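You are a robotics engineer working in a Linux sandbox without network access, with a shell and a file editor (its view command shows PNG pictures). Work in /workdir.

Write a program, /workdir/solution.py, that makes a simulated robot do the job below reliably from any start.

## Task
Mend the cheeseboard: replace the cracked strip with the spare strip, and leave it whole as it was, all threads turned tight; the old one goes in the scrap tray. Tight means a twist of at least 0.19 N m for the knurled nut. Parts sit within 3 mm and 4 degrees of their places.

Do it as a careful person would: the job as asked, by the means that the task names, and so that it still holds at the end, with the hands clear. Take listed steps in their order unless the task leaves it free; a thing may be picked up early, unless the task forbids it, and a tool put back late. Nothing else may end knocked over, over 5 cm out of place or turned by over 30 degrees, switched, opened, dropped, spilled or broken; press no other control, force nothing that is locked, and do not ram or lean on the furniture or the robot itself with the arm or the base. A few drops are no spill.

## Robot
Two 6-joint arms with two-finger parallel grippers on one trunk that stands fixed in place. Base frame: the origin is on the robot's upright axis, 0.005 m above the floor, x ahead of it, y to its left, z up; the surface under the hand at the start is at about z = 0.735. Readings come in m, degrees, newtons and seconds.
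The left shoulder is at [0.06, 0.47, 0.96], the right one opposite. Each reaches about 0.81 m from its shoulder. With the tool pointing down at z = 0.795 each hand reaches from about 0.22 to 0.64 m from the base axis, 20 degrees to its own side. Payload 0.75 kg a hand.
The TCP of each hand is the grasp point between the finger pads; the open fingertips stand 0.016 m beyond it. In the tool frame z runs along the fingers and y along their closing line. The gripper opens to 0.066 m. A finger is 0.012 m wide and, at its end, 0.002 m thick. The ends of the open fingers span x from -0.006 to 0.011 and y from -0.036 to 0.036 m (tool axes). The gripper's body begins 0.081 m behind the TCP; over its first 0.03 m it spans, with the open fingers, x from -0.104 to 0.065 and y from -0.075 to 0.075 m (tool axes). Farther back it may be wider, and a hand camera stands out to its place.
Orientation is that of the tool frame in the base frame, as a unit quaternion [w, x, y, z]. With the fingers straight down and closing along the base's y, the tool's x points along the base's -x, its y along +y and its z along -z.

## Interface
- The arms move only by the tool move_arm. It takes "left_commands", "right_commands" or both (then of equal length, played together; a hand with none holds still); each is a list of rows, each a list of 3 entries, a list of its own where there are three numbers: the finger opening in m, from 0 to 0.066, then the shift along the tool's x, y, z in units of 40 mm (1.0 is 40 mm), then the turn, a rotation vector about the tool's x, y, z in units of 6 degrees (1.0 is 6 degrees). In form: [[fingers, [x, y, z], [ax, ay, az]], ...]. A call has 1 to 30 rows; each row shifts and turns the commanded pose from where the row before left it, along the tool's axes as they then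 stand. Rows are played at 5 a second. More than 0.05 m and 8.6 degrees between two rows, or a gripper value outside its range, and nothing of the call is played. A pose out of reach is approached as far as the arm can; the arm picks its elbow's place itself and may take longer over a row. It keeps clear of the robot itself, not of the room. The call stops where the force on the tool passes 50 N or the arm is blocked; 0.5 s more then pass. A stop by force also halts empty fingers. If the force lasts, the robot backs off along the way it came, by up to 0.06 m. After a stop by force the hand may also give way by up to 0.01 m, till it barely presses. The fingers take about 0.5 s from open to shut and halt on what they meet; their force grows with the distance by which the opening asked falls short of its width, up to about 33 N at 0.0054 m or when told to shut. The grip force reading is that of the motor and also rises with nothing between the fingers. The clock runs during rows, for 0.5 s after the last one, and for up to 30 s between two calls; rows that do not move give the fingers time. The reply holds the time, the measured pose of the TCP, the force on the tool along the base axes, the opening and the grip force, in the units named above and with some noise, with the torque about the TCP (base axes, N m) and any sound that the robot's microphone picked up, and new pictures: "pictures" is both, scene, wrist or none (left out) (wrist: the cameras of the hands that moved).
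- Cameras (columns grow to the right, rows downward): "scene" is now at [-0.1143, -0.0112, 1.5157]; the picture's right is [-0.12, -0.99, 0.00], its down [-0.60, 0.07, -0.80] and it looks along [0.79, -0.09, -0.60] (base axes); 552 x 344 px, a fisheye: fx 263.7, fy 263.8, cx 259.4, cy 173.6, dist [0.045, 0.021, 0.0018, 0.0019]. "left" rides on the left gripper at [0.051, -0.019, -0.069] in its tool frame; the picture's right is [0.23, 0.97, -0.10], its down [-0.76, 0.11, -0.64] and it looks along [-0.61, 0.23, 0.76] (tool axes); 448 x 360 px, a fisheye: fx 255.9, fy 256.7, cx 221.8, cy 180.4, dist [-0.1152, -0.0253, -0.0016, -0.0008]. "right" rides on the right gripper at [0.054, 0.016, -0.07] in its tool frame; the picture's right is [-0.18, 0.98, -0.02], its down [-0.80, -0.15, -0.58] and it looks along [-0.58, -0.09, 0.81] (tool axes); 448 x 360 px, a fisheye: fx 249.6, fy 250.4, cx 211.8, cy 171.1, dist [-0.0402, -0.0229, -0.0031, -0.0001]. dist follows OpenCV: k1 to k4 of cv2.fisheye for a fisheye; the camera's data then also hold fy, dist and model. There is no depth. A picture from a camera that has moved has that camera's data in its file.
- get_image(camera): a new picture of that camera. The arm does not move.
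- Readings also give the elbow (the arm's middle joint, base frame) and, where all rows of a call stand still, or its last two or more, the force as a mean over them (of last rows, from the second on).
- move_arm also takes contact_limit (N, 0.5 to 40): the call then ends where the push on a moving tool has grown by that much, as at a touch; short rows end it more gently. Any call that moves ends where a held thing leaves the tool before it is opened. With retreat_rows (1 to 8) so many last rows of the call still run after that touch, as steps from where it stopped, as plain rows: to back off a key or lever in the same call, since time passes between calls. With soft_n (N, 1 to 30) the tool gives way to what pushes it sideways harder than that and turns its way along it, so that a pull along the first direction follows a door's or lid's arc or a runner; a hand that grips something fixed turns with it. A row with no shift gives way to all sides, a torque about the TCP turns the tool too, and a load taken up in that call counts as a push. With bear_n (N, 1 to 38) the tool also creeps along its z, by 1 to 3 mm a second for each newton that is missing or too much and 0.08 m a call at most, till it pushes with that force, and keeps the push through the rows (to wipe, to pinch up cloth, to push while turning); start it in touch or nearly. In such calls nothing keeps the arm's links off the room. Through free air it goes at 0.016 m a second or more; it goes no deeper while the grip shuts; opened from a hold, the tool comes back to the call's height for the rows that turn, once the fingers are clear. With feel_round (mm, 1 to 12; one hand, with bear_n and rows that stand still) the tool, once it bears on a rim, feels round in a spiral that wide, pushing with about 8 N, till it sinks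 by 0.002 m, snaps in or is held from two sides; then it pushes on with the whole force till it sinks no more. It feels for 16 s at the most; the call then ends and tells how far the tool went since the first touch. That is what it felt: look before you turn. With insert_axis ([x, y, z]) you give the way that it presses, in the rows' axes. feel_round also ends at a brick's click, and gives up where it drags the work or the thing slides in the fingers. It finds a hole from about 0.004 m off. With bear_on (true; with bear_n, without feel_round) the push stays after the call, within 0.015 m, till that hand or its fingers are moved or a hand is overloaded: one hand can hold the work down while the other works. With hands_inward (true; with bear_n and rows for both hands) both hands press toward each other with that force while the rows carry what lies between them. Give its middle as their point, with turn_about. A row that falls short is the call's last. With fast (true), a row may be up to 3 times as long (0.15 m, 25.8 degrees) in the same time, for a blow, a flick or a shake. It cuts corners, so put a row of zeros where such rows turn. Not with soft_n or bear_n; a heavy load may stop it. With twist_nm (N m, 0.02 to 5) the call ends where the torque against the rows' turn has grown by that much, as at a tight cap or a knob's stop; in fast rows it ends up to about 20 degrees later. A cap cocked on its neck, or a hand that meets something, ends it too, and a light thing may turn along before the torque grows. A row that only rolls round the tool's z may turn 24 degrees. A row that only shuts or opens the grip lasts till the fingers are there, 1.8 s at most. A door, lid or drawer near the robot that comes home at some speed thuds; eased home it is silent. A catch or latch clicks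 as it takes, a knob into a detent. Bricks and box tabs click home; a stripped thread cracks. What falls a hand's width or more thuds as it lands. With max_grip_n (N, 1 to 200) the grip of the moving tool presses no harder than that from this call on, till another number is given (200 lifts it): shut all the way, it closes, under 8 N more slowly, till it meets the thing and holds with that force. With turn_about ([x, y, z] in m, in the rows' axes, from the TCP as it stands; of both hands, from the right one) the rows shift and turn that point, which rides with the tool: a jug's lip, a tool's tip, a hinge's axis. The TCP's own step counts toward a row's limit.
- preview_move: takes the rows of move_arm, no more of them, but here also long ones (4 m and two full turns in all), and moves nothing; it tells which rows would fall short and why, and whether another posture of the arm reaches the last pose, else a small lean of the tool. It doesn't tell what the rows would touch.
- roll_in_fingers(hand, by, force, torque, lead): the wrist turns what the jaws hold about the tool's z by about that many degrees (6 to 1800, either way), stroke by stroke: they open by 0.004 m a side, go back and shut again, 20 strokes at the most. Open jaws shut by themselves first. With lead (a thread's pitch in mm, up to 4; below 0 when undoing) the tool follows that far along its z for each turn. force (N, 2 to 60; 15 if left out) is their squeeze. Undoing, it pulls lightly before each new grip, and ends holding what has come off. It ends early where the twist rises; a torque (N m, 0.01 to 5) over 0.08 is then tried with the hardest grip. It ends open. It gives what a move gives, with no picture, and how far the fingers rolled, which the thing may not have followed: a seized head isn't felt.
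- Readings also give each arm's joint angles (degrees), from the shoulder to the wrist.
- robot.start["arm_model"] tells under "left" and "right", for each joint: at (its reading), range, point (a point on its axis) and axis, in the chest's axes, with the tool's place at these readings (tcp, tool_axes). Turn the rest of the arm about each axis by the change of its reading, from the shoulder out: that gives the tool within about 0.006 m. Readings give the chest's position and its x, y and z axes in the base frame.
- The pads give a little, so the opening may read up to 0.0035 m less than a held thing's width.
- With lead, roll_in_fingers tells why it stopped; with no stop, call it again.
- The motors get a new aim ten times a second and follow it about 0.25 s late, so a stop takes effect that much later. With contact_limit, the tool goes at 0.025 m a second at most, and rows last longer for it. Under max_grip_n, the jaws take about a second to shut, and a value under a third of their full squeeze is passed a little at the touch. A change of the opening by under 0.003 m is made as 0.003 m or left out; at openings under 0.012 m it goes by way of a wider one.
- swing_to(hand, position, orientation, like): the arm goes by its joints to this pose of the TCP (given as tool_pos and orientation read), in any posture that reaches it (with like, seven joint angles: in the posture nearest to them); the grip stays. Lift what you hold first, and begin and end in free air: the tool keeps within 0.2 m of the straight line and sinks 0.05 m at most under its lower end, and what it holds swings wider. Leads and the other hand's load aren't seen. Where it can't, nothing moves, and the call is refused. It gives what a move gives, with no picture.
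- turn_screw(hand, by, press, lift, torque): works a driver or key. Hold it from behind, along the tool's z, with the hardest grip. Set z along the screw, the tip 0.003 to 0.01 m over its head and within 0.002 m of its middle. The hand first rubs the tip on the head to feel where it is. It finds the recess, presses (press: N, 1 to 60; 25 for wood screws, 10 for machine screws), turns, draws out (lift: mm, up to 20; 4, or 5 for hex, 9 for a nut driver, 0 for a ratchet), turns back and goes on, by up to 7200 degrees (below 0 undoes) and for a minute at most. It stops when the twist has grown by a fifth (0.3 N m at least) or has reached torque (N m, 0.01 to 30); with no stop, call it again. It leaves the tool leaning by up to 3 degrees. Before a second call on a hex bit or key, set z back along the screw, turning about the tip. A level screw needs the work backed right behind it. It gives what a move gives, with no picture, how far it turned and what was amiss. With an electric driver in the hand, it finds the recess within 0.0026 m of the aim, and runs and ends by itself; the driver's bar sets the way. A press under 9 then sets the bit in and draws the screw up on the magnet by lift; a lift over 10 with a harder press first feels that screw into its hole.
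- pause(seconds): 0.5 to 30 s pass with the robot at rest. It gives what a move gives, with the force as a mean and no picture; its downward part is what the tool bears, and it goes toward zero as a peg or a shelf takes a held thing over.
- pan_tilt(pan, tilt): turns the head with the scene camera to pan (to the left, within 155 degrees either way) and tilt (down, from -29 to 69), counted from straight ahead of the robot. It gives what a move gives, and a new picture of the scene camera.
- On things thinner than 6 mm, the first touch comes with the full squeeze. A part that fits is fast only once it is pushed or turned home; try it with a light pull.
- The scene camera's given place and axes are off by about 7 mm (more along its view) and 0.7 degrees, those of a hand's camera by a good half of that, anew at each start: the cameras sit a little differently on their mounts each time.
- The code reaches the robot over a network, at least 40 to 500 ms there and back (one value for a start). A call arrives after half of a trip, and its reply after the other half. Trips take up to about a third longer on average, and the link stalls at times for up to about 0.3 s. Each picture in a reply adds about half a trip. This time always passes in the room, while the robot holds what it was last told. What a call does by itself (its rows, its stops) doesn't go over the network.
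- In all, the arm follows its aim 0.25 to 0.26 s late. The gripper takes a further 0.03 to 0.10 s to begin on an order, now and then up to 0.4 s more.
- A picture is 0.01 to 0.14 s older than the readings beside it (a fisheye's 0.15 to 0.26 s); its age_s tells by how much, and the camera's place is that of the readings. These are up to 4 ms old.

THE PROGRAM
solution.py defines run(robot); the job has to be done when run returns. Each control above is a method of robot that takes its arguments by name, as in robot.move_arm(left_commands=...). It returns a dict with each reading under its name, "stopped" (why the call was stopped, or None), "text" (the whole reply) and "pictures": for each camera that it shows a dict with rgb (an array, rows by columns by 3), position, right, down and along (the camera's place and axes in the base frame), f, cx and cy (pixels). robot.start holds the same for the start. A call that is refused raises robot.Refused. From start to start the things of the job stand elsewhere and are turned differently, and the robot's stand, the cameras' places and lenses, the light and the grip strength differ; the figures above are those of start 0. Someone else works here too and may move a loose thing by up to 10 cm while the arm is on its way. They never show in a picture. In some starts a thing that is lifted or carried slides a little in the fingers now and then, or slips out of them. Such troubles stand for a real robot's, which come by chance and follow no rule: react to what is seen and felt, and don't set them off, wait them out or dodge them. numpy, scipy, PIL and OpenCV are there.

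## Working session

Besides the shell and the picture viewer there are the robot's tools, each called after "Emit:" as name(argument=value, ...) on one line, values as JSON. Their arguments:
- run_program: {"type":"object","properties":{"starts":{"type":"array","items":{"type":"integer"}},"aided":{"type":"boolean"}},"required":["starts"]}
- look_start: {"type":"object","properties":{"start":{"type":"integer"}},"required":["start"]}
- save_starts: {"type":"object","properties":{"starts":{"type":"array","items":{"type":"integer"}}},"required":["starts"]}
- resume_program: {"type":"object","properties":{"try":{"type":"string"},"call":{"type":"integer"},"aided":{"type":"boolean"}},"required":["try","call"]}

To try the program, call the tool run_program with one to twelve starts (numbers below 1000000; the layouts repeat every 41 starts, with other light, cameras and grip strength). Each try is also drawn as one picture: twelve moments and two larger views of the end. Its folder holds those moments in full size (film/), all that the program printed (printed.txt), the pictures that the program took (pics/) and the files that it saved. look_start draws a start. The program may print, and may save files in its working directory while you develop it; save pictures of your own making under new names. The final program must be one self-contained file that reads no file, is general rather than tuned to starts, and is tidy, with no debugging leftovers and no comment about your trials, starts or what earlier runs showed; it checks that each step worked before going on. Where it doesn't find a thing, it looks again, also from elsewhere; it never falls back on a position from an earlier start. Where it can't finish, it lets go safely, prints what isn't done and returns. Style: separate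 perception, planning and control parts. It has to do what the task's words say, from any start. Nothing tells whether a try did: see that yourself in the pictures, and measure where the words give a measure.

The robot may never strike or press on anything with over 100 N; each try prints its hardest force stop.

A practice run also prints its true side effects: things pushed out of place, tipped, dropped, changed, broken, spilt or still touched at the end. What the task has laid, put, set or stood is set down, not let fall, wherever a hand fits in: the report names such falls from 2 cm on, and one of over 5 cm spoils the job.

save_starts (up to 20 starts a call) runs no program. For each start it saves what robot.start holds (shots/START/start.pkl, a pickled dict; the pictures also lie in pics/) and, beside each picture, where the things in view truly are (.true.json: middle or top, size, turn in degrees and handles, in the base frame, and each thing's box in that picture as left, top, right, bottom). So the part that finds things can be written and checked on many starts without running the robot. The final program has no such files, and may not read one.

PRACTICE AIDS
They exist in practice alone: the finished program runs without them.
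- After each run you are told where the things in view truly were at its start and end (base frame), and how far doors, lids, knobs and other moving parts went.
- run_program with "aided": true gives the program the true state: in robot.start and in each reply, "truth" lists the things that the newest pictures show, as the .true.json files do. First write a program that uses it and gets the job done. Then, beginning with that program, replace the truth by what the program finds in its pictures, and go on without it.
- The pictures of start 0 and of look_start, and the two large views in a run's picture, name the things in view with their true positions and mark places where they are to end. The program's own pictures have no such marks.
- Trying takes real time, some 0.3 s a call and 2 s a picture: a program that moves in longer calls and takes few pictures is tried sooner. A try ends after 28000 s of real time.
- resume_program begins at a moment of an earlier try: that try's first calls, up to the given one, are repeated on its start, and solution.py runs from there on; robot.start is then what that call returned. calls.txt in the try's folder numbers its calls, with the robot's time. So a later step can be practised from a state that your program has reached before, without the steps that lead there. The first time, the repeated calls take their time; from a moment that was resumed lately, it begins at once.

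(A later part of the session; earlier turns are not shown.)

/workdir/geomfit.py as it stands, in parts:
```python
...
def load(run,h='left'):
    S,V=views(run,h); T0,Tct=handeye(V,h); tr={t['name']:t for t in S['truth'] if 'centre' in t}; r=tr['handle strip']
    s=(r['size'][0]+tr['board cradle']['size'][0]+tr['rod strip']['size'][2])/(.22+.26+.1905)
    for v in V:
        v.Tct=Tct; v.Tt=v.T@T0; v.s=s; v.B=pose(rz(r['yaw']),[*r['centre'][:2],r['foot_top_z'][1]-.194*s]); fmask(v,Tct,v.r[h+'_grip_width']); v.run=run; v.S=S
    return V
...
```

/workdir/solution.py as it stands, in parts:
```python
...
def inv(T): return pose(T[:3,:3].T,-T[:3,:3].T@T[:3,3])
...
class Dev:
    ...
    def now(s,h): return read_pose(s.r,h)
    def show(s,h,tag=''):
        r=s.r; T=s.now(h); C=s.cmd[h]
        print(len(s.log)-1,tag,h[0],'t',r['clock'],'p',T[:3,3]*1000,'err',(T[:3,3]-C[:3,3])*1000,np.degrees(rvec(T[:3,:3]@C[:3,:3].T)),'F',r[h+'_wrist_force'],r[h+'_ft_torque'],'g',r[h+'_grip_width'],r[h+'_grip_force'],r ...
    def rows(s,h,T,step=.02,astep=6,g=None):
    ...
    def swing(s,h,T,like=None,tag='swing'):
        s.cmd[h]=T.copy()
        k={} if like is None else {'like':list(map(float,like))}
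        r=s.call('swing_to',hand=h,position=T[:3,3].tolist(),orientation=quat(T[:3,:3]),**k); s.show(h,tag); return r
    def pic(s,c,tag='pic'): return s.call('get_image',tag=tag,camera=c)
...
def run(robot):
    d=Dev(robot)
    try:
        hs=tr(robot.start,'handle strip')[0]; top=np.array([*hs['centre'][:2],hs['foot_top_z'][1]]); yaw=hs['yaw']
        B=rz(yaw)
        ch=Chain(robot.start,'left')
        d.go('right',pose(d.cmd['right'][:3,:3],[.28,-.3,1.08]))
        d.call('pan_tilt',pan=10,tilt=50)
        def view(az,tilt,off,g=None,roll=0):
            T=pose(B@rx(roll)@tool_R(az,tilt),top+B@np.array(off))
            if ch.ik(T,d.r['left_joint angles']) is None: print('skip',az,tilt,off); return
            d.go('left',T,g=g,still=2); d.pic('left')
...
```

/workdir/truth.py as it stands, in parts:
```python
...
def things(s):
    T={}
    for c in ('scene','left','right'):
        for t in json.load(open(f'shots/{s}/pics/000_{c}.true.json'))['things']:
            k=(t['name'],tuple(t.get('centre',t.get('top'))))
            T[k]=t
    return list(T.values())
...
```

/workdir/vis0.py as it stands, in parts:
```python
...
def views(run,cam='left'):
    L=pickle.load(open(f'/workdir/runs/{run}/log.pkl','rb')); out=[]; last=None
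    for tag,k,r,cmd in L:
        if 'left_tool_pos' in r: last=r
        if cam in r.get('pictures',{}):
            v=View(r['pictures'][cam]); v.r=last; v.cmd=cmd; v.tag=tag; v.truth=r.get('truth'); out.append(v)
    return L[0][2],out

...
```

View /workdir/v/a.png

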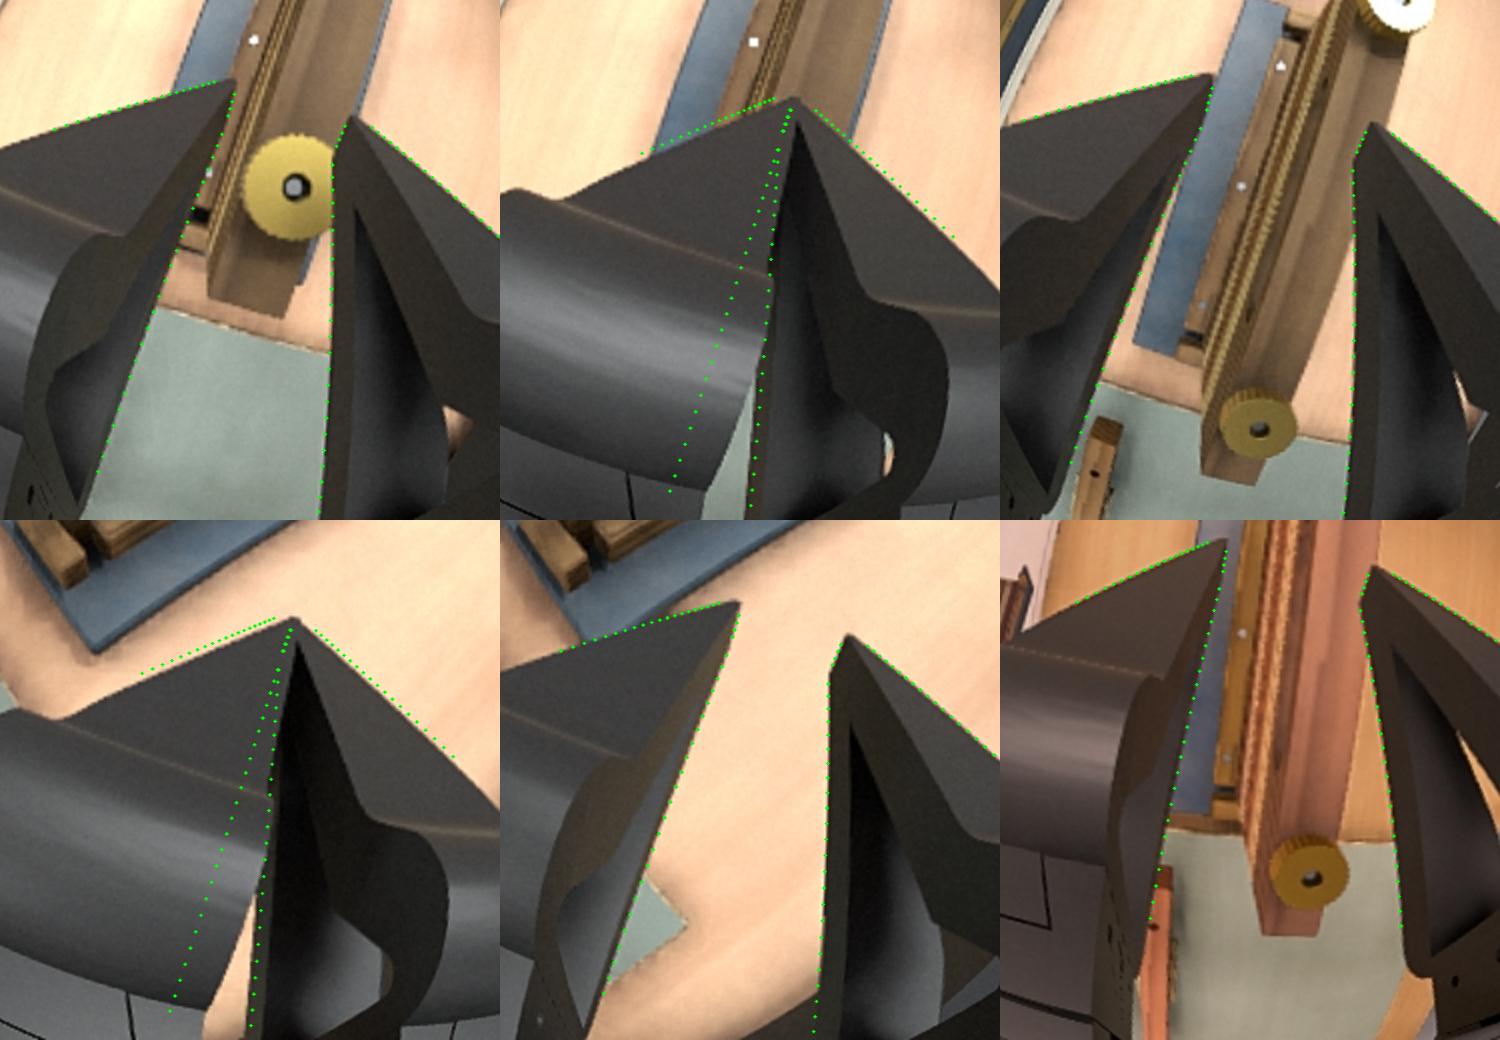

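```bash
mkdir -p /workdir/src; cd /workdir/src; cat > a_geo.py <<'E'
"""Mend the cheeseboard: swap the cracked strip for the spare and tighten both nuts.

The file has five parts: geometry, perception, planning, control and the job itself.
Lengths are in metres and angles in radians unless a name says otherwise.
"""

import cv2
import numpy as np
from scipy.spatial import cKDTree
from scipy.spatial.transform import Rotation

MM = 1e-3
DEG = np.pi / 180


class Trouble(Exception):
    """A step could not be done or could not be confirmed."""


# ======================================================================================
# Geometry
# ======================================================================================

def unit(v):
    v = np.asarray(v, float)
    return v / (np.linalg.norm(v, axis=-1, keepdims=True) + 1e-12)


def rot(vector):
    return cv2.Rodrigues(np.array(vector, float))[0]


def rotvec(R):
    return Rotation.from_matrix(R[:3, :3]).as_rotvec()


def pose(R=np.eye(3), p=(0, 0, 0)):
    T = np.eye(4)
    T[:3, :3], T[:3, 3] = R[:3, :3], p
    return T


def shift(x=0.0, y=0.0, z=0.0):
    return pose(p=(x, y, z))


def turn(x=0.0, y=0.0, z=0.0):
    return pose(rot((x, y, z)))


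def nudge(twist):
    return pose(rot(twist[3:]), twist[:3])


def inverse(T):
    return pose(T[:3, :3].T, -T[:3, :3].T @ T[:3, 3])


def apply(T, points):
    return np.asarray(points) @ T[:3, :3].T + T[:3, 3]


def heading(T):
    return np.arctan2(T[1, 0], T[0, 0])


def wrap(angle, period=2 * np.pi):
    return (angle + period / 2) % period - period / 2


def between(A, B, share):
    w = rotvec(A[:3, :3].T @ B[:3, :3])
    return pose(A[:3, :3] @ rot(w * share), A[:3, 3] + share * (B[:3, 3] - A[:3, 3]))


def apart(A, B):
    """Distance and angle between two poses."""
    D = inverse(A) @ B
    return np.linalg.norm(D[:3, 3]), np.linalg.norm(rotvec(D))


def read_pose(reply, side):
    w, x, y, z = reply[side + "_orientation"]
    return pose(Rotation.from_quat([x, y, z, w]).as_matrix(), reply[side + "_tool_pos"])


class Linkage:
    """An arm as swing, shoulder, elbow, forearm roll, wrist bend and tool roll."""

    LOW = np.array([-170, -85, 14, -170, 12, -172]) * DEG
    HIGH = np.array([170, 78, 160, 170, 122, 172]) * DEG

    def __init__(self, start, side):
        model = start["arm_model"][side]
        joints = np.array([model["point"][i] for i in (1, 3, 5)] + [model["tcp"]])
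        self.shoulder = joints[0] + start["chest position"]
        self.upper, self.fore, self.hand = np.linalg.norm(np.diff(joints, axis=0), axis=1)

    def frames(self, q):
        elbow = shift(*self.shoulder) @ turn(z=q[0]) @ turn(y=q[1]) @ shift(z=self.upper)
        wrist = elbow @ turn(y=q[2]) @ shift(z=self.fore) @ turn(z=q[3])
        return elbow, wrist, wrist @ turn(y=q[4]) @ shift(z=self.hand) @ turn(z=q[5])

    def forward(self, q):
        return self.frames(q)[2]

    def solve(self, T):
        """Joint angles with the elbow up and the wrist bent forward."""
        w = T[:3, 3] - self.hand * T[:3, 2] - self.shoulder
        a, b = self.upper, self.fore
        elbow = np.arccos(np.clip((w @ w - a * a - b * b) / (2 * a * b), -1, 1))
        lift = np.arctan2(np.hypot(w[0], w[1]), w[2]) - np.arctan2(b * np.sin(elbow), a + b * np.cos(elbow))
        swing = np.arctan2(w[1], w[0])
        R = (turn(z=swing) @ turn(y=lift + elbow))[:3, :3].T @ T[:3, :3]
        return np.array([swing, lift, elbow, np.arctan2(R[1, 2], R[0, 2]),
                         np.arccos(np.clip(R[2, 2], -1, 1)), np.arctan2(R[2, 1], -R[2, 0])])

    def allows(self, q):
        return bool(np.all(q > self.LOW) and np.all(q < self.HIGH))

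    def loads(self, q):
        """Rough torque of the arm's own weight on each joint, in N m."""
        elbow, wrist, tool = self.frames(q)
        s, e, w = self.shoulder, elbow[:3, 3], wrist[:3, 3]
        hand = 9 * 0.08 * tool[:3, 2]
        fore = hand + 14 * (w - e)
        upper = fore + 25 * (e - s)
        axes = elbow[:3, 1], elbow[:3, 1], wrist[:3, 2], wrist[:3, 1]
        return np.array([0, *(a[1] * m[0] - a[0] * m[1] for a, m in zip(axes, (upper, fore, hand, hand))), 0])
E
cat > b_see.py <<'E'
from a_geo import *


# ======================================================================================
# Perception: shapes. All of them share one scale factor, which is estimated.
# ======================================================================================

LENGTH, THICKNESS = 220 * MM, 22 * MM
HEIGHT = {"cracked": 40 * MM, "spare": 40 * MM, "maple": 26 * MM, "handle": 44 * MM,
          "near nut": 15 * MM, "far nut": 15 * MM}
ROD_X, ROD_TOP, ROD_RADIUS = 75 * MM, 204.5 * MM, 3 * MM
NUT_RADIUS = 12.4 * MM
MAT_HALF, MAT_TOP = 140 * MM, 9 * MM
TRAY_HALF, TRAY_RIM, TRAY_FLOOR = (135 * MM, 60 * MM), 40 * MM, 4 * MM
# The middle of each part's top in the whole board, whose x runs from the near to the far rod.
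SEAT = {"cracked": (0, 0, 124 * MM), "spare": (0, 0, 124 * MM), "maple": (0, 0, 150 * MM),
        "handle": (0, 0, 194 * MM), "near nut": (-ROD_X, 0, 209 * MM), "far nut": (ROD_X, 0, 209 * MM)}


def segment(a, b, count):
    a, b = np.array(a, float), np.array(b, float)
    share = (np.arange(count) + 0.7) / (count + 0.4)
    return np.hstack([a + share[:, None] * (b - a), np.tile(unit(b - a), (count, 1))])


def circle(x, z, radius, count):
    a = np.arange(count) * 2 * np.pi / count
    return np.c_[x + radius * np.cos(a), radius * np.sin(a), z + 0 * a, -np.sin(a), np.cos(a), 0 * a]


class Block:
    """A box. Its edges are rows of a point and a direction."""

    def __init__(self, low, high, step=4 * MM):
        self.low, self.high = np.array(low, float), np.array(high, float)
        ends = np.array([self.low, self.high])
        lines = []
        for axis in range(3):
            for corner in ((0, 0, 0), (0, 0, 1), (0, 1, 0), (0, 1, 1)):
                a = ends[np.roll(corner, axis), range(3)]
                span = self.high[axis] - self.low[axis]
                lines.append(segment(a, a + span * np.eye(3)[axis], max(1, int(span / step))))
        self.lines = np.vstack(lines)

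    def edges(self, eye):
        return self.lines

    def hides(self, eye, points):
        ray = eye - points + 1e-12
        t0, t1 = (self.low + 1e-6 - points) / ray, (self.high - 1e-6 - points) / ray
        enter, leave = np.minimum(t0, t1).max(1), np.maximum(t0, t1).min(1)
        return (leave > np.maximum(enter, 0.01)) & (enter < 1)


class Drum:
    """An upright cylinder on the x axis."""

    def __init__(self, x, radius, low, high, count):
        self.x, self.radius, self.low, self.high = x, radius, low, high
        self.rim = circle(x, high, radius, count)

    def edges(self, eye):
        bearing = np.arctan2(eye[1], eye[0] - self.x)
        opening = np.arccos(min(1, self.radius / np.hypot(eye[1], eye[0] - self.x)))
        lines = [self.rim]
        for a in (bearing - opening, bearing + opening) if opening > 1 else ():
            x, y = self.x + self.radius * np.cos(a), self.radius * np.sin(a)
            lines.append(segment((x, y, self.low), (x, y, self.high), int((self.high - self.low) / (4 * MM))))
        return np.vstack(lines)

    def hides(self, eye, points):
        ray, p = eye - points + 1e-12, points[:, :2] - (self.x, 0)
        a, b = (ray[:, :2] ** 2).sum(1), (p * ray[:, :2]).sum(1)
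        square = b * b - a * ((p * p).sum(1) - (self.radius - 1e-5) ** 2)
        root = np.sqrt(np.maximum(square, 0))
        t0, t1 = (self.low - points[:, 2]) / ray[:, 2], (self.high - 1e-6 - points[:, 2]) / ray[:, 2]
        enter = np.maximum((-b - root) / a, np.minimum(t0, t1))
        leave = np.minimum((-b + root) / a, np.maximum(t0, t1))
        return (square > 0) & (leave > np.maximum(enter, 0.005)) & (enter < 1)


class Marks:
    """Edges that hide nothing, such as the rim of a bore."""

    def __init__(self, *lines):
        self.lines = np.vstack(lines)

    def edges(self, eye):
        return self.lines

    def hides(self, eye, points):
        return np.zeros(len(points), bool)


def slab(half_x, half_y, low, high, step=4 * MM):
    return Block((-half_x, -half_y, low), (half_x, half_y, high), step)


def shape_of(name):
    """The solids of a thing. Loose parts have their origin on top, the rest on the bench."""
    if name.endswith("nut"):
        return [Drum(0, NUT_RADIUS, -10 * MM, 0, 36), Marks(circle(0, 0, 3.25 * MM, 12))]
    if name in HEIGHT:
        return [slab(LENGTH / 2, THICKNESS / 2, -HEIGHT[name], 0),
                Marks(*(circle(x, 0, 3.9 * MM, 12) for x in (-ROD_X, ROD_X)))]
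    if name == "board":
        levels = np.array([14, 44, 58, 84]) * MM
        return ([slab(LENGTH / 2, THICKNESS / 2, a, b, 6 * MM) for a, b in zip(levels, levels[1:])]
                + [Drum(x, ROD_RADIUS, levels[-1], ROD_TOP - MM, 10) for x in (-ROD_X, ROD_X)])
    if name == "cradle":
        rails = (((-100, 12, 14), (100, 27.3, 32)), ((-100, -27.3, 14), (100, -12, 32)),
                 ((111, -26.3, 14), (124, 26.3, 33)), ((-124, -26.3, 14), (-111, 26.3, 33)))
        return ([slab(130.5 * MM, 58.3 * MM, 2 * MM, 11.5 * MM, 6 * MM)]
                + [Block(np.array(a) * MM, np.array(b) * MM, 12 * MM) for a, b in rails])
    if name == "mat":
        return [slab(MAT_HALF, MAT_HALF, 0, MAT_TOP, 10 * MM)]
    x, y = TRAY_HALF
    corners = [(-x, -y, TRAY_RIM), (x, -y, TRAY_RIM), (x, y, TRAY_RIM), (-x, y, TRAY_RIM)]
    return [Marks(*(segment(corners[i - 1], corners[i], 24 if i % 2 else 12) for i in range(4)))]


# Corners of a finger in the tool's frame, with y counted from half the opening.
FINGER = np.array([[0.8, -0.1, 16], [10.2, -0.1, 16], [10.2, 2.5, 16], [18.6, 19.9, -25], [-23, 6.4, -50],
                   [22, 27, -42], [24, 60, -50], [24, 60, -85], [-28, 8, -85], [-28, 8, -64],
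                   [26, 6, -50]]) * MM


def finger_corners(opening):
    return [(FINGER + (0, opening / 2, 0)) * (1, sign, 1) for sign in (-1, 1)]


def finger_edges(opening):
    return np.vstack([segment(c[i], c[j], count) for c in finger_corners(opening)
                      for i, j, count in ((0, 4, 20), (0, 1, 3), (2, 3, 16))])


# ======================================================================================
# Perception: pictures
# ======================================================================================

def sample(image, uv):
    """Values of an image at an array of pixel places."""
    grid = uv.reshape(len(uv), -1, 2).astype(np.float32)
    return cv2.remap(image, grid, None, cv2.INTER_LINEAR).reshape(uv.shape[:-1] + image.shape[2:])


class Picture:
    """One fisheye picture with its lens data."""

    def __init__(self, camera, data):
        self.camera, self.rgb = camera, data["rgb"]
        self.focal = np.array([data["f"], data["fy"]])
        self.centre = np.array([data["cx"], data["cy"]])
        self.dist = np.array(data["dist"])
        axes = np.array([data["right"], data["down"], data["along"]]).T
        self.stated = pose(Rotation.from_matrix(axes).as_matrix(), data["position"])
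        gain = 200 / max(np.percentile(self.rgb.max(2), 85), 40)
        self.smooth = cv2.GaussianBlur(self.rgb.astype(np.float32) * np.float32(gain), (0, 0), 0.7)
        lit = (cv2.blur(self.rgb.max(2), (15, 15)) > 10).astype(np.float32)
        self.usable = cv2.erode(lit, np.ones((21, 21)))
        self.usable[:4] = self.usable[-4:] = self.usable[:, :4] = self.usable[:, -4:] = 0

    def project(self, points):
        """Pixel places of points given in the camera's frame."""
        radius = np.hypot(points[..., 0], points[..., 1]) + 1e-12
        angle = np.arctan2(radius, points[..., 2])
        bend = np.polyval([*self.dist[::-1], 1], np.minimum(angle, 1.15) ** 2)
        return points[..., :2] * (angle * bend / radius)[..., None] * self.focal + self.centre

    def shows(self, uv):
        return sample(self.usable, uv) > 0.99

    def mask_fingers(self, tool_in_camera, opening):
        mask = np.zeros(self.usable.shape, np.uint8)
        share = np.linspace(0, 1, 9)[:, None, None, None]
        for corners in finger_corners(opening):
            for group in ((0, 1, 2, 3, 4, 5, 10), (4, 5, 6, 7, 8, 9, 10)):
                c = corners[list(group)]
                filled = (c[None, :, None] * share + c[None, None] * (1 - share)).reshape(-1, 3)
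                uv = self.project(apply(tool_in_camera, filled))
                cv2.fillConvexPoly(mask, cv2.convexHull(uv.round().astype(np.int32)), 1)
        self.usable[cv2.dilate(mask, np.ones((7, 7))) > 0] = 0

    def edge_field(self):
        """Edge direction at each pixel, as a doubled angle with a length of up to one."""
        gx, gy = (cv2.Sobel(self.smooth, cv2.CV_32F, *d) / 8 for d in ((1, 0), (0, 1)))
        field = np.dstack([(gx * gx - gy * gy).sum(2), 2 * (gx * gy).sum(2)])
        return field * (self.usable / (np.linalg.norm(field, axis=2) + 100))[..., None]

    def edges_near(self, uv, normal, reach):
        """Offsets along each normal at which the colour changes most, and the size of that change."""
        steps = np.arange(-reach - 1, reach + 1.01, 0.5)
        line = uv[:, None] + steps[:, None] * normal[:, None]
        along = (normal[:, ::-1] * (1, -1))[:, None]
        profile = np.mean([sample(self.smooth, line + k * along) for k in (-1.5, -0.5, 0.5, 1.5)], axis=0)
        change = np.linalg.norm(profile[:, 2:] - profile[:, :-2], axis=2)
        a, b, c = change[:, :-2], change[:, 1:-1], change[:, 2:]
        peak = (b > a) & (b >= c) & (b > 4) & self.shows(line[:, 2:-2])
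        offset = steps[2:-2] + 0.25 * (a - c) / np.minimum(a - 2 * b + c, -1e-6)
        return np.where(peak, offset, 99), np.where(peak, b, 0)


# ======================================================================================
# Perception: the estimate of where everything is
# ======================================================================================

def spread(xy=0.0, z=0.0, tilt=0.0, yaw=0.0):
    """Standard deviations of a pose, from millimetres and degrees."""
    return np.array([xy * MM, xy * MM, z * MM, tilt * DEG, tilt * DEG, yaw * DEG]) + 1e-7


class Thing:
    """A rigid thing. It hangs from a parent frame by a scaled anchor and a fixed pose."""

    def __init__(self, name, parent, anchor, local):
        self.solids = shape_of(name)
        self.parent, self.anchor, self.local = parent, np.array(anchor, float), local
        self.seen, self.match = 0, 0.0


class World:
    """A Kalman filter over the things' poses and the errors of the arms and cameras.

    Each picture is taken in by drawing the things' edges onto the edges found in it.
    """

    WOBBLE = spread(0.4, 0.4, 0.08, 0.08)
    EDGE_NOISE = 0.8

    def __init__(self, start):
        self.mean, self.cov, self.index = np.zeros(0), np.zeros((0, 0)), {}
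        self.things, self.links, self.mount, self.q, self.q_seen, self.opening = {}, {}, {}, {}, {}, {}
        self.assume("scale", [1], [0.05])
        self.assume("bench", [0.74], [0.008])
        self.assume("scene lens", np.zeros(6), spread(5, 9, 0.5, 0.5))
        for side in ("left", "right"):
            self.links[side] = Linkage(start, side)
            self.mount[side] = inverse(read_pose(start, side)) @ Picture(side, start["pictures"][side]).stated
            self.assume(side + " zero", np.zeros(6), np.array([0.5, 0.5, 0.7, 1.5, 2, 2]) * DEG)
            self.assume(side + " sag", np.zeros(6), np.array([1e-4, 0.05, 0.12, 0.4, 0.4, 1e-4]) * DEG)
            self.assume(side + " tool", (-2 * MM, 0, 0), np.full(3, 0.3 * MM))
            self.assume(side + " wobble", np.zeros(6), self.WOBBLE)
            self.assume(side + " lens", np.zeros(6), spread(2.5, 5, 0.3, 0.3))
        self.read(start)
        self.q_seen = dict(self.q)

    def __getitem__(self, name):
        return self.mean[self.index[name]]

    @property
    def scale(self):
        return self["scale"][0]

    def assume(self, name, mean, sd):
        """Set a block of the state afresh."""
        if name not in self.index:
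            self.index[name] = len(self.mean) + np.arange(len(mean))
            self.mean = np.pad(self.mean, (0, len(mean)))
            self.cov = np.pad(self.cov, (0, len(mean)))
        i = self.index[name]
        self.mean[i] = mean
        self.cov[i] = self.cov[:, i] = 0
        self.loosen(name, sd)

    def loosen(self, name, sd):
        i = self.index[name]
        self.cov[i, i] += np.square(sd)

    def put(self, name, parent, local, sd, anchor=(0, 0, 0)):
        self.things[name] = Thing(name, parent, anchor, local)
        self.assume(name, np.zeros(6), sd)

    def hand_to(self, name, parent, sd):
        """Let a thing ride on another frame from where it is now."""
        self.put(name, parent, inverse(self.pose(parent)) @ self.pose(name), sd)

    def read(self, reply):
        for side, links in self.links.items():
            self.q[side] = links.solve(read_pose(reply, side))
            self.opening[side] = reply[side + "_grip_width"]

    def tool_at(self, side, q):
        """Where the tool truly is when its joints read q."""
        links = self.links[side]
        true = links.forward(q + self[side + " zero"] + self[side + " sag"] * links.loads(q))
        return true @ shift(*self[side + " tool"]) @ nudge(self[side + " wobble"])

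    def joints_for(self, side, T):
        """The joint readings at which the tool truly is at T."""
        aim = T
        for _ in range(4):
            q = self.links[side].solve(aim)
            aim = T @ inverse(self.tool_at(side, q)) @ self.links[side].forward(q)
        return self.links[side].solve(aim)

    def pose(self, name):
        if name == "bench":
            return shift(z=self["bench"][0])
        if name in self.links:
            return self.tool_at(name, self.q[name])
        if name.endswith("lens"):
            camera = name.split()[0]
            holder = self.pose(camera) if camera in self.links else np.eye(4)
            return holder @ self.mount[camera] @ nudge(self[name])
        thing = self.things[name]
        return self.pose(thing.parent) @ shift(*thing.anchor * self.scale) @ thing.local @ nudge(self[name])

    def blocks_of(self, name):
        if name in self.links:
            return [name + part for part in (" zero", " sag", " tool", " wobble")]
        if name in self.things:
            return [name, "scale"] + self.blocks_of(self.things[name].parent)
        camera = name.split()[0]
        return [name] + (self.blocks_of(camera) if camera in self.links else [])

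    def twists(self, name):
        """How a frame moves with each entry of the state, as twists in the base frame."""
        out, back = np.zeros((6, len(self.mean))), inverse(self.pose(name))
        for i in np.unique(np.concatenate([self.index[b] for b in self.blocks_of(name)])):
            self.mean[i] += 1e-6
            D = self.pose(name) @ back
            self.mean[i] -= 1e-6
            out[:, i] = np.array([*D[:3, 3], D[2, 1], D[0, 2], D[1, 0]]) / 1e-6
        return out

    def outline(self, picture, names):
        """For each named thing, those of its edge points that the picture can show unmixed."""
        lens = self.pose(picture.camera + " lens")
        sized = np.diag([self.scale] * 3 + [1])
        frames = {name: inverse(lens) @ self.pose(name) @ sized for name in self.things}
        backs = {name: np.linalg.inv(T) for name, T in frames.items()}
        edges = [np.vstack([s.edges(backs[name][:3, 3]) for s in thing.solids])
                 for name, thing in self.things.items()]
        owner = np.repeat(list(self.things), [len(e) for e in edges])
        points = np.vstack([apply(T, e[:, :3]) for T, e in zip(frames.values(), edges)])
        ways = unit(np.vstack([e[:, 3:] @ T[:3, :3].T for T, e in zip(frames.values(), edges)]))
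        uv = picture.project(points)
        slant = np.linalg.norm(np.cross(ways, unit(points)), axis=1)
        keep = np.flatnonzero(picture.shows(uv) & (points[:, 2] > 0.01) & (slant > 0.25))
        for name, thing in self.things.items():
            for solid in thing.solids:
                keep = keep[~solid.hides(backs[name][:3, 3], apply(backs[name], points[keep]))]
        points, ways, uv = points[keep], ways[keep], uv[keep]
        along = unit(picture.project(points + 1e-4 * ways) - uv)
        i, j = cKDTree(uv).query_pairs(7, output_type="ndarray").T
        gap = uv[j] - uv[i]
        mixed = ((np.abs(gap[:, 0] * along[i, 1] - gap[:, 1] * along[i, 0]) < 2.2)
                 & (np.abs((along[i] * along[j]).sum(1)) > 0.9)
                 & (np.linalg.norm(np.cross(points[j] - points[i], ways[i]), axis=1) > 13 * MM))
        keep = np.delete(keep, np.r_[i[mixed], j[mixed]])
        rows = np.vstack(edges)
        return {name: rows[keep[owner[keep] == name]] for name in names}

    def drawn(self, picture, outline):
        """Base frame points, pixel places and pixel normals of an outline."""
        back = inverse(self.pose(picture.camera + " lens"))
        points, ways = [], []
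        for name, rows in outline.items():
            T = self.pose(name)
            points.append(apply(T, rows[:, :3] * (self.scale if name in self.things else 1)))
            ways.append(rows[:, 3:] @ T[:3, :3].T)
        points, ways = np.vstack(points), np.vstack(ways)
        uv = picture.project(apply(back, points))
        along = unit(picture.project(apply(back, points + 1e-4 * ways)) - uv)
        return points, uv, along[:, ::-1] * (-1, 1)

    def slopes(self, picture, outline):
        """How each outline point moves in the picture with each entry of the state."""
        lens = picture.camera + " lens"
        back, lens_twists = inverse(self.pose(lens)), self.twists(lens)
        points, uv, _ = self.drawn(picture, outline)
        per_metre = np.stack([picture.project(apply(back, points + 1e-6 * e)) - uv for e in np.eye(3)], 2) / 1e-6
        per_twist = np.concatenate([per_metre, np.cross(points[:, None], per_metre)], 2)
        out, first = [], 0
        for name, rows in outline.items():
            own = slice(first, first + len(rows))
            first += len(rows)
            out.append(per_twist[own] @ (self.twists(name) - lens_twists))
            if name in self.things:
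                growth = rows[:, :3] @ self.pose(name)[:3, :3].T
                out[-1][:, :, self.index["scale"][0]] += (per_metre[own] * growth[:, None]).sum(2)
        return np.vstack(out)

    def root(self):
        """A matrix that turns unit normal draws into likely errors of the state."""
        values, vectors = np.linalg.eigh(self.cov)
        return (vectors * np.sqrt(np.maximum(values, 0)))[:, values > 1e-13]

    def rough_fit(self, picture, outline, root):
        """Search the likely errors at random for the one that lays the outline on most edges."""
        _, uv, normal = self.drawn(picture, outline)
        moves = self.slopes(picture, outline) @ root
        some = slice(None, None, max(1, len(uv) // 160))
        uv, normal, moves = uv[some], normal[some], moves[some]
        _, sizes, modes = np.linalg.svd(np.einsum("nk,nkm->nm", normal, moves), full_matrices=False)
        sizes = sizes / np.sqrt(len(uv))
        if sizes[0] < 1.5:
            return np.zeros(root.shape[1])
        modes, sizes = modes[sizes > 0.5], sizes[sizes > 0.5]
        moves = (moves @ modes.T).reshape(-1, len(modes))
        wanted = np.c_[normal[:, 0] ** 2 - normal[:, 1] ** 2, 2 * normal[:, 0] * normal[:, 1]].ravel()
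        field = picture.edge_field()
        fields = [cv2.GaussianBlur(field, (0, 0), b) * b for b in np.geomspace(np.clip(sizes[0] / 3, 1, 4), 1, 9)]
        random, results = np.random.default_rng(0), []
        for _ in range(4):
            middle, cov = np.zeros(len(modes)), np.eye(len(modes)) * 1.5
            for blurred in fields:
                draws = random.multivariate_normal(middle, cov, 700)
                found = sample(blurred, uv + (draws @ moves.T).reshape(len(draws), -1, 2))
                score = found.reshape(len(draws), -1) @ wanted / len(uv) - 0.003 * (draws ** 2).sum(1)
                best = draws[np.argsort(-score)[:30]]
                middle, cov = best.mean(0), np.atleast_2d(np.cov(best.T)) * 1.4
            results.append((score.max(), middle))
        return max(results, key=lambda r: r[0])[1] @ modes

    def fit(self, picture, outline_of):
        """Update the state from one picture; tell for each frame how many points were seen and matched."""
        prior, root = self.mean.copy(), self.root()
        outline = outline_of()
        if sum(map(len, outline.values())) < 10:
            return {name: (0, 0.0) for name in outline}
        error = self.rough_fit(picture, outline, root)
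        for gates in ((4, 4, 3, 3, 2, 2), (2, 1.5, 1.5, 1.2, 1.2)):
            self.mean = prior + root @ error
            outline = max(outline_of(), outline, key=lambda o: sum(map(len, o.values())) >= 10)
            _, uv, normal = self.drawn(picture, outline)
            slope = np.einsum("nk,nkm->nm", normal, self.slopes(picture, outline)) @ root
            offsets, sizes = picture.edges_near(uv, normal, 2 * gates[0])
            origin, rows = error, np.arange(len(uv))
            for gate in gates:
                miss = offsets - (slope @ (error - origin))[:, None]
                choice = (np.sqrt(sizes) * np.exp(-0.5 * (miss / gate) ** 2)).argmax(1)
                miss, size = miss[rows, choice], sizes[rows, choice]
                weight = size ** 2 / (size ** 2 + 100) / (1 + (miss / (0.6 * gate)) ** 2) ** 2 / self.EDGE_NOISE ** 2
                stiffness = slope.T * weight @ slope + np.eye(len(error))
                error = error + np.linalg.solve(stiffness, slope.T * weight @ miss - error)
        self.mean = prior + root @ error
        self.cov = root @ np.linalg.solve(stiffness, root.T)
        hits = np.split((np.abs(miss) < 1) & (size > 6), np.cumsum([len(r) for r in outline.values()])[:-1])
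        return {name: (len(h), h.sum() / max(1, len(h))) for name, h in zip(outline, hits)}

    def fit_fingers(self, picture):
        """Find how a hand's camera sits from the outline of its own fingers."""
        side = picture.camera
        rows = finger_edges(self.opening[side])

        def outline_of():
            return {side: rows[picture.shows(self.drawn(picture, {side: rows})[1])]}

        return self.fit(picture, outline_of)[side][1]

    def admit(self, picture):
        """Make a new picture ready for use; the arm's unexplained error fades with its travel."""
        side = picture.camera
        if side not in self.links:
            self.mount[side] = picture.stated
            return
        kept = np.exp(-np.linalg.norm(self.q[side] - self.q_seen[side]) / 1.0 - 0.01)
        i = self.index[side + " wobble"]
        self.mean[i] *= kept
        self.cov[i] *= kept
        self.cov[:, i] *= kept
        self.loosen(side + " wobble", self.WOBBLE * np.sqrt(1 - kept ** 2))
        self.q_seen[side] = self.q[side]
        picture.mask_fingers(inverse(self.pose(side + " lens")) @ self.pose(side), self.opening[side])

    def observe(self, picture, names=None):
        names = list(self.things) if names is None else names
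        for name, (seen, match) in self.fit(picture, lambda: self.outline(picture, names)).items():
            self.things[name].seen, self.things[name].match = seen, match
E
cat > d_ctl.py <<'E'
from b_see import *


# ======================================================================================
# Control
# ======================================================================================

class Arm:
    """Moves one tool to true poses, making up for the friction in each joint."""

    def __init__(self, robot, world, side):
        self.robot, self.world, self.side = robot, world, side
        self.links = world.links[side]
        self.reply = robot.start
        self.aim = world.q[side].copy()
        self.fingers = 0.066
        # How far the aim has to lead each joint to keep it moving backward and forward.
        self.lead = np.array([[-0.2, -1.3, -0.4, -0.1, -0.3, -0.25], [0.2, 0.5, 0.4, 0.2, 0.15, 0.2]]) * DEG

    @property
    def q(self):
        return self.world.q[self.side]

    @property
    def pose(self):
        return self.world.pose(self.side)

    @property
    def opening(self):
        return self.world.opening[self.side]

    def play(self, aims, **options):
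        """Send joint aims as rows of move_arm."""
        rows, last = [], self.links.forward(self.aim)
        for aim in aims:
            start, goal = last, self.links.forward(aim)
            distance, angle = apart(start, goal)
            count = int(max(distance / 0.048, angle / (8.4 * DEG))) + 1
            for k in range(count):
                new = between(start, goal, (k + 1) / count)
                step, last = inverse(last) @ new, new
                rows.append([float(self.fingers), (step[:3, 3] / 0.04).tolist(), (rotvec(step) / (6 * DEG)).tolist()])
        self.aim = aims[-1].copy()
        for first in range(0, len(rows), 30):
            self.reply = self.robot.move_arm(**{self.side + "_commands": rows[first:first + 30]}, **options)
            self.world.read(self.reply)
            if self.reply["stopped"]:
                self.aim = self.q.copy()
                return False
        return True

    def track(self, path, learn=True, slack=0.02 * DEG, **options):
        """Lead the joints through a list of joint readings."""
        aims, aim, at, way = [], self.aim, self.q, np.full(6, -1)
        start = self.q
        for q in path:
            moving = np.abs(q - at) > slack
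            way = np.where(moving, q > at, way)
            aim = np.where(moving, q + self.lead[way, range(6)], aim)
            at = np.where(moving, q, at)
            aims.append(aim)
        done = self.play(aims, **options)
        if done and learn:
            for joint in np.flatnonzero(way >= 0):
                lag, sign = self.aim[joint] - self.q[joint], 2 * way[joint] - 1
                moved = len(path) > 1 or sign * (self.q[joint] - start[joint]) > 0.05 * DEG
                if moved or sign * (lag - self.lead[way[joint], joint]) > 0:
                    self.lead[way[joint], joint] += 0.8 * (lag - self.lead[way[joint], joint])
        return done

    def line(self, goals, step=0.025):
        """Joint readings along straight lines through the goals, easing in at the end."""
        poses, last = [], self.pose
        for goal in goals:
            distance, angle = apart(last, goal)
            count = int(max(distance / step, angle / (7 * DEG))) + 1
            shares = list(np.arange(1, count + 1) / count)
            if goal is goals[-1] and (distance / count > 4 * MM or angle / count > 2 * DEG):
                shares[-1:] = [1 - 0.4 / count, 1 - 0.1 / count, 1]
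            poses += [between(last, goal, share) for share in shares]
            last = goal
        path = [self.world.joints_for(self.side, T) for T in poses]
        if not all(map(self.links.allows, path)) or np.abs(np.diff([self.q] + path, axis=0)).max() > 45 * DEG:
            raise Trouble(f"the {self.side} arm cannot follow a path")
        return path

    def move(self, *goals, step=0.025, learn=True, **options):
        return self.track(self.line(goals, step), learn, **options)

    def settle(self, goal, within=0.4 * MM):
        """Creep up to a goal in free air."""
        target = self.world.joints_for(self.side, goal)
        for _ in range(6):
            distance, angle = apart(self.pose, goal)
            if distance < within and angle < within / 0.1:
                break
            self.track([target], slack=np.array([0.02, 0.025, 0.03, 0.06, 0.06, 0.1]) * DEG)

    def reach(self, *goals, within=0.4 * MM, step=0.025):
        self.move(*goals, step=step)
        self.settle(goals[-1], within)

    def grip(self, opening, **options):
        self.fingers = opening
        self.play([self.aim], **options)
E
cat > x_dev.py <<'E'
from d_ctl import *
import pickle, time, traceback, copy
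np.set_printoptions(precision=2,suppress=True,linewidth=220)
OUT=[]
def say(*a): OUT.append(' '.join(str(x) for x in a))
class Rec:
    def __init__(s,robot):
        s._r=robot; s.start=robot.start; s.Refused=robot.Refused; s.log=[('start',{},robot.start)]
    def __getattr__(s,n):
        def f(**k):
            r=getattr(s._r,n)(**k); s.log.append((n,k,r))
            if r.get('stopped'): say('   STOP',len(s.log)-1,r['stopped'])
            ex=[l for l in r['text'].split('\n') if not l.startswith(('left_','right_','chest','head','clock','taken','left joints allow','right joints allow'))]
            if ex: say('   TEXT',len(s.log)-1,ex)
            return r
        return f
    def save(s):
        pickle.dump(s.log,open('log.pkl','wb')); open('out.txt','w').write('\n'.join(OUT)+'\n')
def overlay(W,pic,k=2):
    im=cv2.resize(pic.rgb[...,::-1],None,fx=k,fy=k,interpolation=cv2.INTER_CUBIC)
    o=W.outline(pic,list(W.things)) if W.things else {}
    for j,(n,rows) in enumerate(o.items()):
        if len(rows):
            for u in W.drawn(pic,{n:rows})[1]: cv2.circle(im,tuple(int(round(a*16)) for a in (u+.5)*k-.5),16,[(0,255,0),(255,255,0),(255,0,255),(0,255,255)][j%4],-1,cv2.LINE_AA,4)
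    return im
def v6(T): return np.r_[T[:3,3]*1000,rotvec(T)/DEG]
def truth_init(W,start):
    tr={t['name']:t for t in start['truth'] if 'centre' in t}; r=tr['handle strip']
    W.assume('scale',[r['size'][0]/.22],[.01]); W.assume('bench',[tr['board cradle']['foot_top_z'][0]],[.003])
    W.put('cradle','bench',shift(*r['centre'][:2])@turn(z=r['yaw']*DEG),spread(3,0,0,1))
    W.put('board','cradle',np.eye(4),spread(.3,.2,.05,.1))
    for n in('cracked','maple','handle','near nut','far nut'): W.put(n,'board',np.eye(4),spread(.2,.2,0,.1),SEAT[n])
PINCH=(5.3*MM,0,12.5*MM)
def grasp(T,az,tilt): return T@turn(z=az*DEG)@turn(y=-tilt*DEG)@turn(x=np.pi)@shift(*-np.array(PINCH))
E
cat > x_e3.py <<'E'
from x_dev import *
def run(robot):
    R=Rec(robot)
    try: main(R)
    except Exception: say(traceback.format_exc())
    finally: R.save()
def main(R):
    W=World(R.start); L=Arm(R,W,'left'); Rt=Arm(R,W,'right'); truth_init(W,R.start)
    def look(c='left',fing=False):
        t=time.time(); r=R.get_image(camera=c); p=Picture(c,r['pictures'][c]); t1=time.time()
        if fing: say('fingers',W.fit_fingers(p),W[c+' lens']*1000)
        W.admit(p); W.observe(p); n=len(R.log)-1
        say(n,'look',c,round(t1-t,1),round(time.time()-t1,1),{k[:6]:(t.seen,round(float(t.match),2)) for k,t in W.things.items()},'s',round(W.scale,4),'board',v6(W.pose('board')),'nut',W['near nut']*1000,[(t['centre'],t['yaw'],t['tilt']) for t in r['truth'] if 'nut' in t['name']][:1])
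        cv2.imwrite(f'o{n:03d}.jpg',overlay(W,p))
    def st(tag,goal=None):
        r=L.reply; say(len(R.log)-1,tag,r['clock'],'' if goal is None else np.r_[(L.pose[:3,3]-goal[:3,3])*1000,rotvec(L.pose@inverse(goal))/DEG],'lag',(L.aim-L.q)/DEG,'F',r['left_wrist_force'],r['left_ft_torque'],r['left_grip_width'],r['left_grip_force'])
    Rt.move(shift(0,-.2,0)@Rt.pose)
    L.move(grasp(W.pose('handle')@shift(z=.08),0,30)); look(fing=True)
    L.move(grasp(W.pose('handle')@shift(0,-.03,.04),30,30)); look()
    for i in range(4):
        g=grasp(W.pose('near nut')@shift(z=.04),20+40*i,0); L.move(g); st('move',g)
        for k in range(3):
            L.track([W.joints_for('left',g)],slack=np.array([0.02, 0.025, 0.03, 0.06, 0.06, 0.1]) * DEG); st('trim',g)
        look()
    L.grip(.045); st('grip',g); L.grip(.04); st('grip',g); L.grip(.04); st('same',g)
    g=grasp(W.pose('near nut')@shift(z=.02),-60,0); L.reach(g); st('above',g); look()
    for k in range(6):
        N=W.pose('near nut')@shift(z=-.005)
        g=grasp(N,-60,0); L.reach(g,step=.005); st('at',g)
        L.grip(0.); st('shut',g)
        if k==0: look()
        for a in ((-50,-40,-20,20,70,120) if k==0 else (120,)):
            g=grasp(N,a-.1,0); L.move(g,learn=False); st('turn',g)
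        L.grip(.04); st('open',g); W.loosen('near nut',spread(.2,1,1)); W.loosen('board',spread(.5,0,.1,.2)); W.loosen('cradle',spread(.5,0,0,.2)); look()
        L.move(grasp(N,30,0),grasp(N,-60,0))
E
cat > ../mk.sh <<'E'
#!/bin/bash
# concatenate development modules from src/ into solution.py
cd /workdir/src; cat "$@" | grep -v -E '^from [a-z]_[a-z_0-9]* import' > /workdir/solution.py
python3 -m py_compile /workdir/solution.py
E
cat > /tmp/k.py <<'E'
import sys; sys.path.insert(0,'/workdir/src')
from x_dev import *
S=pickle.load(open('/workdir/runs/005_start1/log.pkl','rb'))[0][2]
W=World(S); truth_init(W,S); print(W.q['left']/DEG,S['left_joint angles'],W.q['right']/DEG,S['right_joint angles'])
for a in range(-180,181,30): print(a,W.joints_for('left',grasp(W.pose('near nut'),a,0))/DEG)
t=time.time();p=Picture('left',S['pictures']['left']); print(W.fit_fingers(p),W['left lens']*1000,time.time()-t); W.admit(p); W.observe(p); print(time.time()-t,{k:(t.seen,t.match) for k,t in W.things.items()},W['left zero']/DEG)
E
OMP_NUM_THREADS=1 python3 /tmp/k.py
```

```text
[-50.12  18.42  69.72  -0.06  92.5  -50.  ] [50.2, 7.2, 0.0, 80.9, 0.0, 92.5, 50.1] [ 61.95  38.75  39.72   0.03 102.46  61.84] [62.0, 27.5, 0.0, 51.1, 0.0, 102.4, 61.9]
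-180 [-42.07  31.02  74.29   0.    74.7   40.93]
-150 [-41.88  31.16  74.07   0.    74.77  11.12]
-120 [-41.66  31.14  74.1    0.    74.76 -18.66]
-90 [-41.48  30.96  74.38   0.    74.66 -48.48]
-60 [-41.38  30.67  74.82   0.    74.51 -78.38]
-30 [ -41.39   30.36   75.31   -0.     74.34 -108.39]
0 [ -41.51   30.09   75.71   -0.     74.2  -138.51]
30 [ -41.71   29.95   75.93   -0.     74.12 -168.71]
60 [-41.93  29.97  75.9   -0.    74.13 161.07]
90 [-42.12  30.15  75.62  -0.    74.23 130.88]
120 [-42.21  30.43  75.19  -0.    74.38 100.79]
150 [-42.2   30.75  74.7    0.    74.55  70.8 ]
180 [-42.07  31.02  74.29   0.    74.7   40.93]
0.948051948051948 [-2.26  0.05 -1.53 -1.9  -1.07 -2.27] 0.1535024642944336
0.4139080047607422 {'cradle': (159, np.float64(0.9056603773584906)), 'board': (202, np.float64(0.7673267326732673)), 'cracked': (126, np.float64(0.9603174603174603)), 'maple': (110, np.float64(1.0)), 'handle': (134, np.float64(0.9701492537313433)), 'near nut': (52, np.float64(0.9423076923076923)), 'far nut': (0, np.float64(0.0))} [-0.43 -0.29  0.04  0.51 -1.88 -2.24]
```

```bash
cd /workdir/src; sed -i 's/20+40\*i,0/-40*i,0/; s/shift(z=.02),-60,0/shift(z=.02),-180,0/; s/g=grasp(N,-60,0)/g=grasp(N,-180,0)/; s/(-50,-40,-20,20,70,120) if k==0 else (120,)/(-175,-170,-160,-130,-90,-45,0) if k==0 else (-90,0,)/; s/L.move(grasp(N,30,0),grasp(N,-60,0))/L.move(grasp(N,-90,0),grasp(N,-180,0))/' x_e3.py; ../mk.sh a_geo.py b_see.py d_ctl.py x_dev.py x_e3.py
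```

```text
(no output)
```

Emit:
run_program(starts=[1], aided=true)

```text
start 1: the program ran to its end; ended at 184 s after 120 calls; force stops 0; side effects: the hand isn't clear of striped handle; striped nut1 was turned back after it was tightened; picture: runs/007_start1/film.png
truly, at the start (base frame, m): rod strip middle [0.4, 0.103, 0.836], turned -83.0 degrees; padauk board strip middle [0.4, 0.103, 0.78], turned -83.0 degrees; maple board strip middle [0.4, 0.103, 0.799], turned -83.0 degrees; spare strip middle [0.421, 0.403, 0.759], turned -83.0 degrees; maple board strip middle [0.4, 0.103, 0.862], turned -83.0 degrees; handle strip middle [0.4, 0.103, 0.895], turned -83.0 degrees; knurled nut middle [0.392, 0.174, 0.923], turned -83.0 degrees; knurled nut middle [0.409, 0.032, 0.923], turned -83.0 degrees; cracked strip middle [0.4, 0.103, 0.831], turned -83.0 degrees; scrap tray top [0.498, -0.176, 0.736], turned -93.0 degrees; board cradle middle [0.4, 0.103, 0.748], turned -83.0 degrees; repair parts board middle [0.336, 0.393, 0.739], turned -83.0 degrees; scrap tray middle [0.498, -0.176, 0.751], turned -93.0 degrees; leaflet middle [0.684, 0.176, 0.864], turned -89.0 degrees
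truly, at the end (base frame, m): rod strip middle [0.4, 0.103, 0.836], turned -83.0 degrees; padauk board strip middle [0.4, 0.103, 0.78], turned -83.0 degrees; maple board strip middle [0.4, 0.103, 0.799], turned -83.0 degrees; spare strip middle [0.421, 0.403, 0.759], turned -83.0 degrees; maple board strip middle [0.4, 0.103, 0.862], turned -83.0 degrees; handle strip middle [0.4, 0.103, 0.895], turned -83.0 degrees; knurled nut middle [0.392, 0.174, 0.926], turned -86.0 degrees; knurled nut middle [0.409, 0.032, 0.923], turned -83.0 degrees; cracked strip middle [0.4, 0.103, 0.831], turned -83.0 degrees; scrap tray top [0.498, -0.176, 0.736], turned -93.0 degrees; board cradle middle [0.4, 0.103, 0.748], turned -83.0 degrees; repair parts board middle [0.336, 0.393, 0.739], turned -83.0 degrees; leaflet middle [0.684, 0.176, 0.864], turned -89.0 degrees; scrap tray middle [0.498, -0.176, 0.751], turned -93.0 degrees
```

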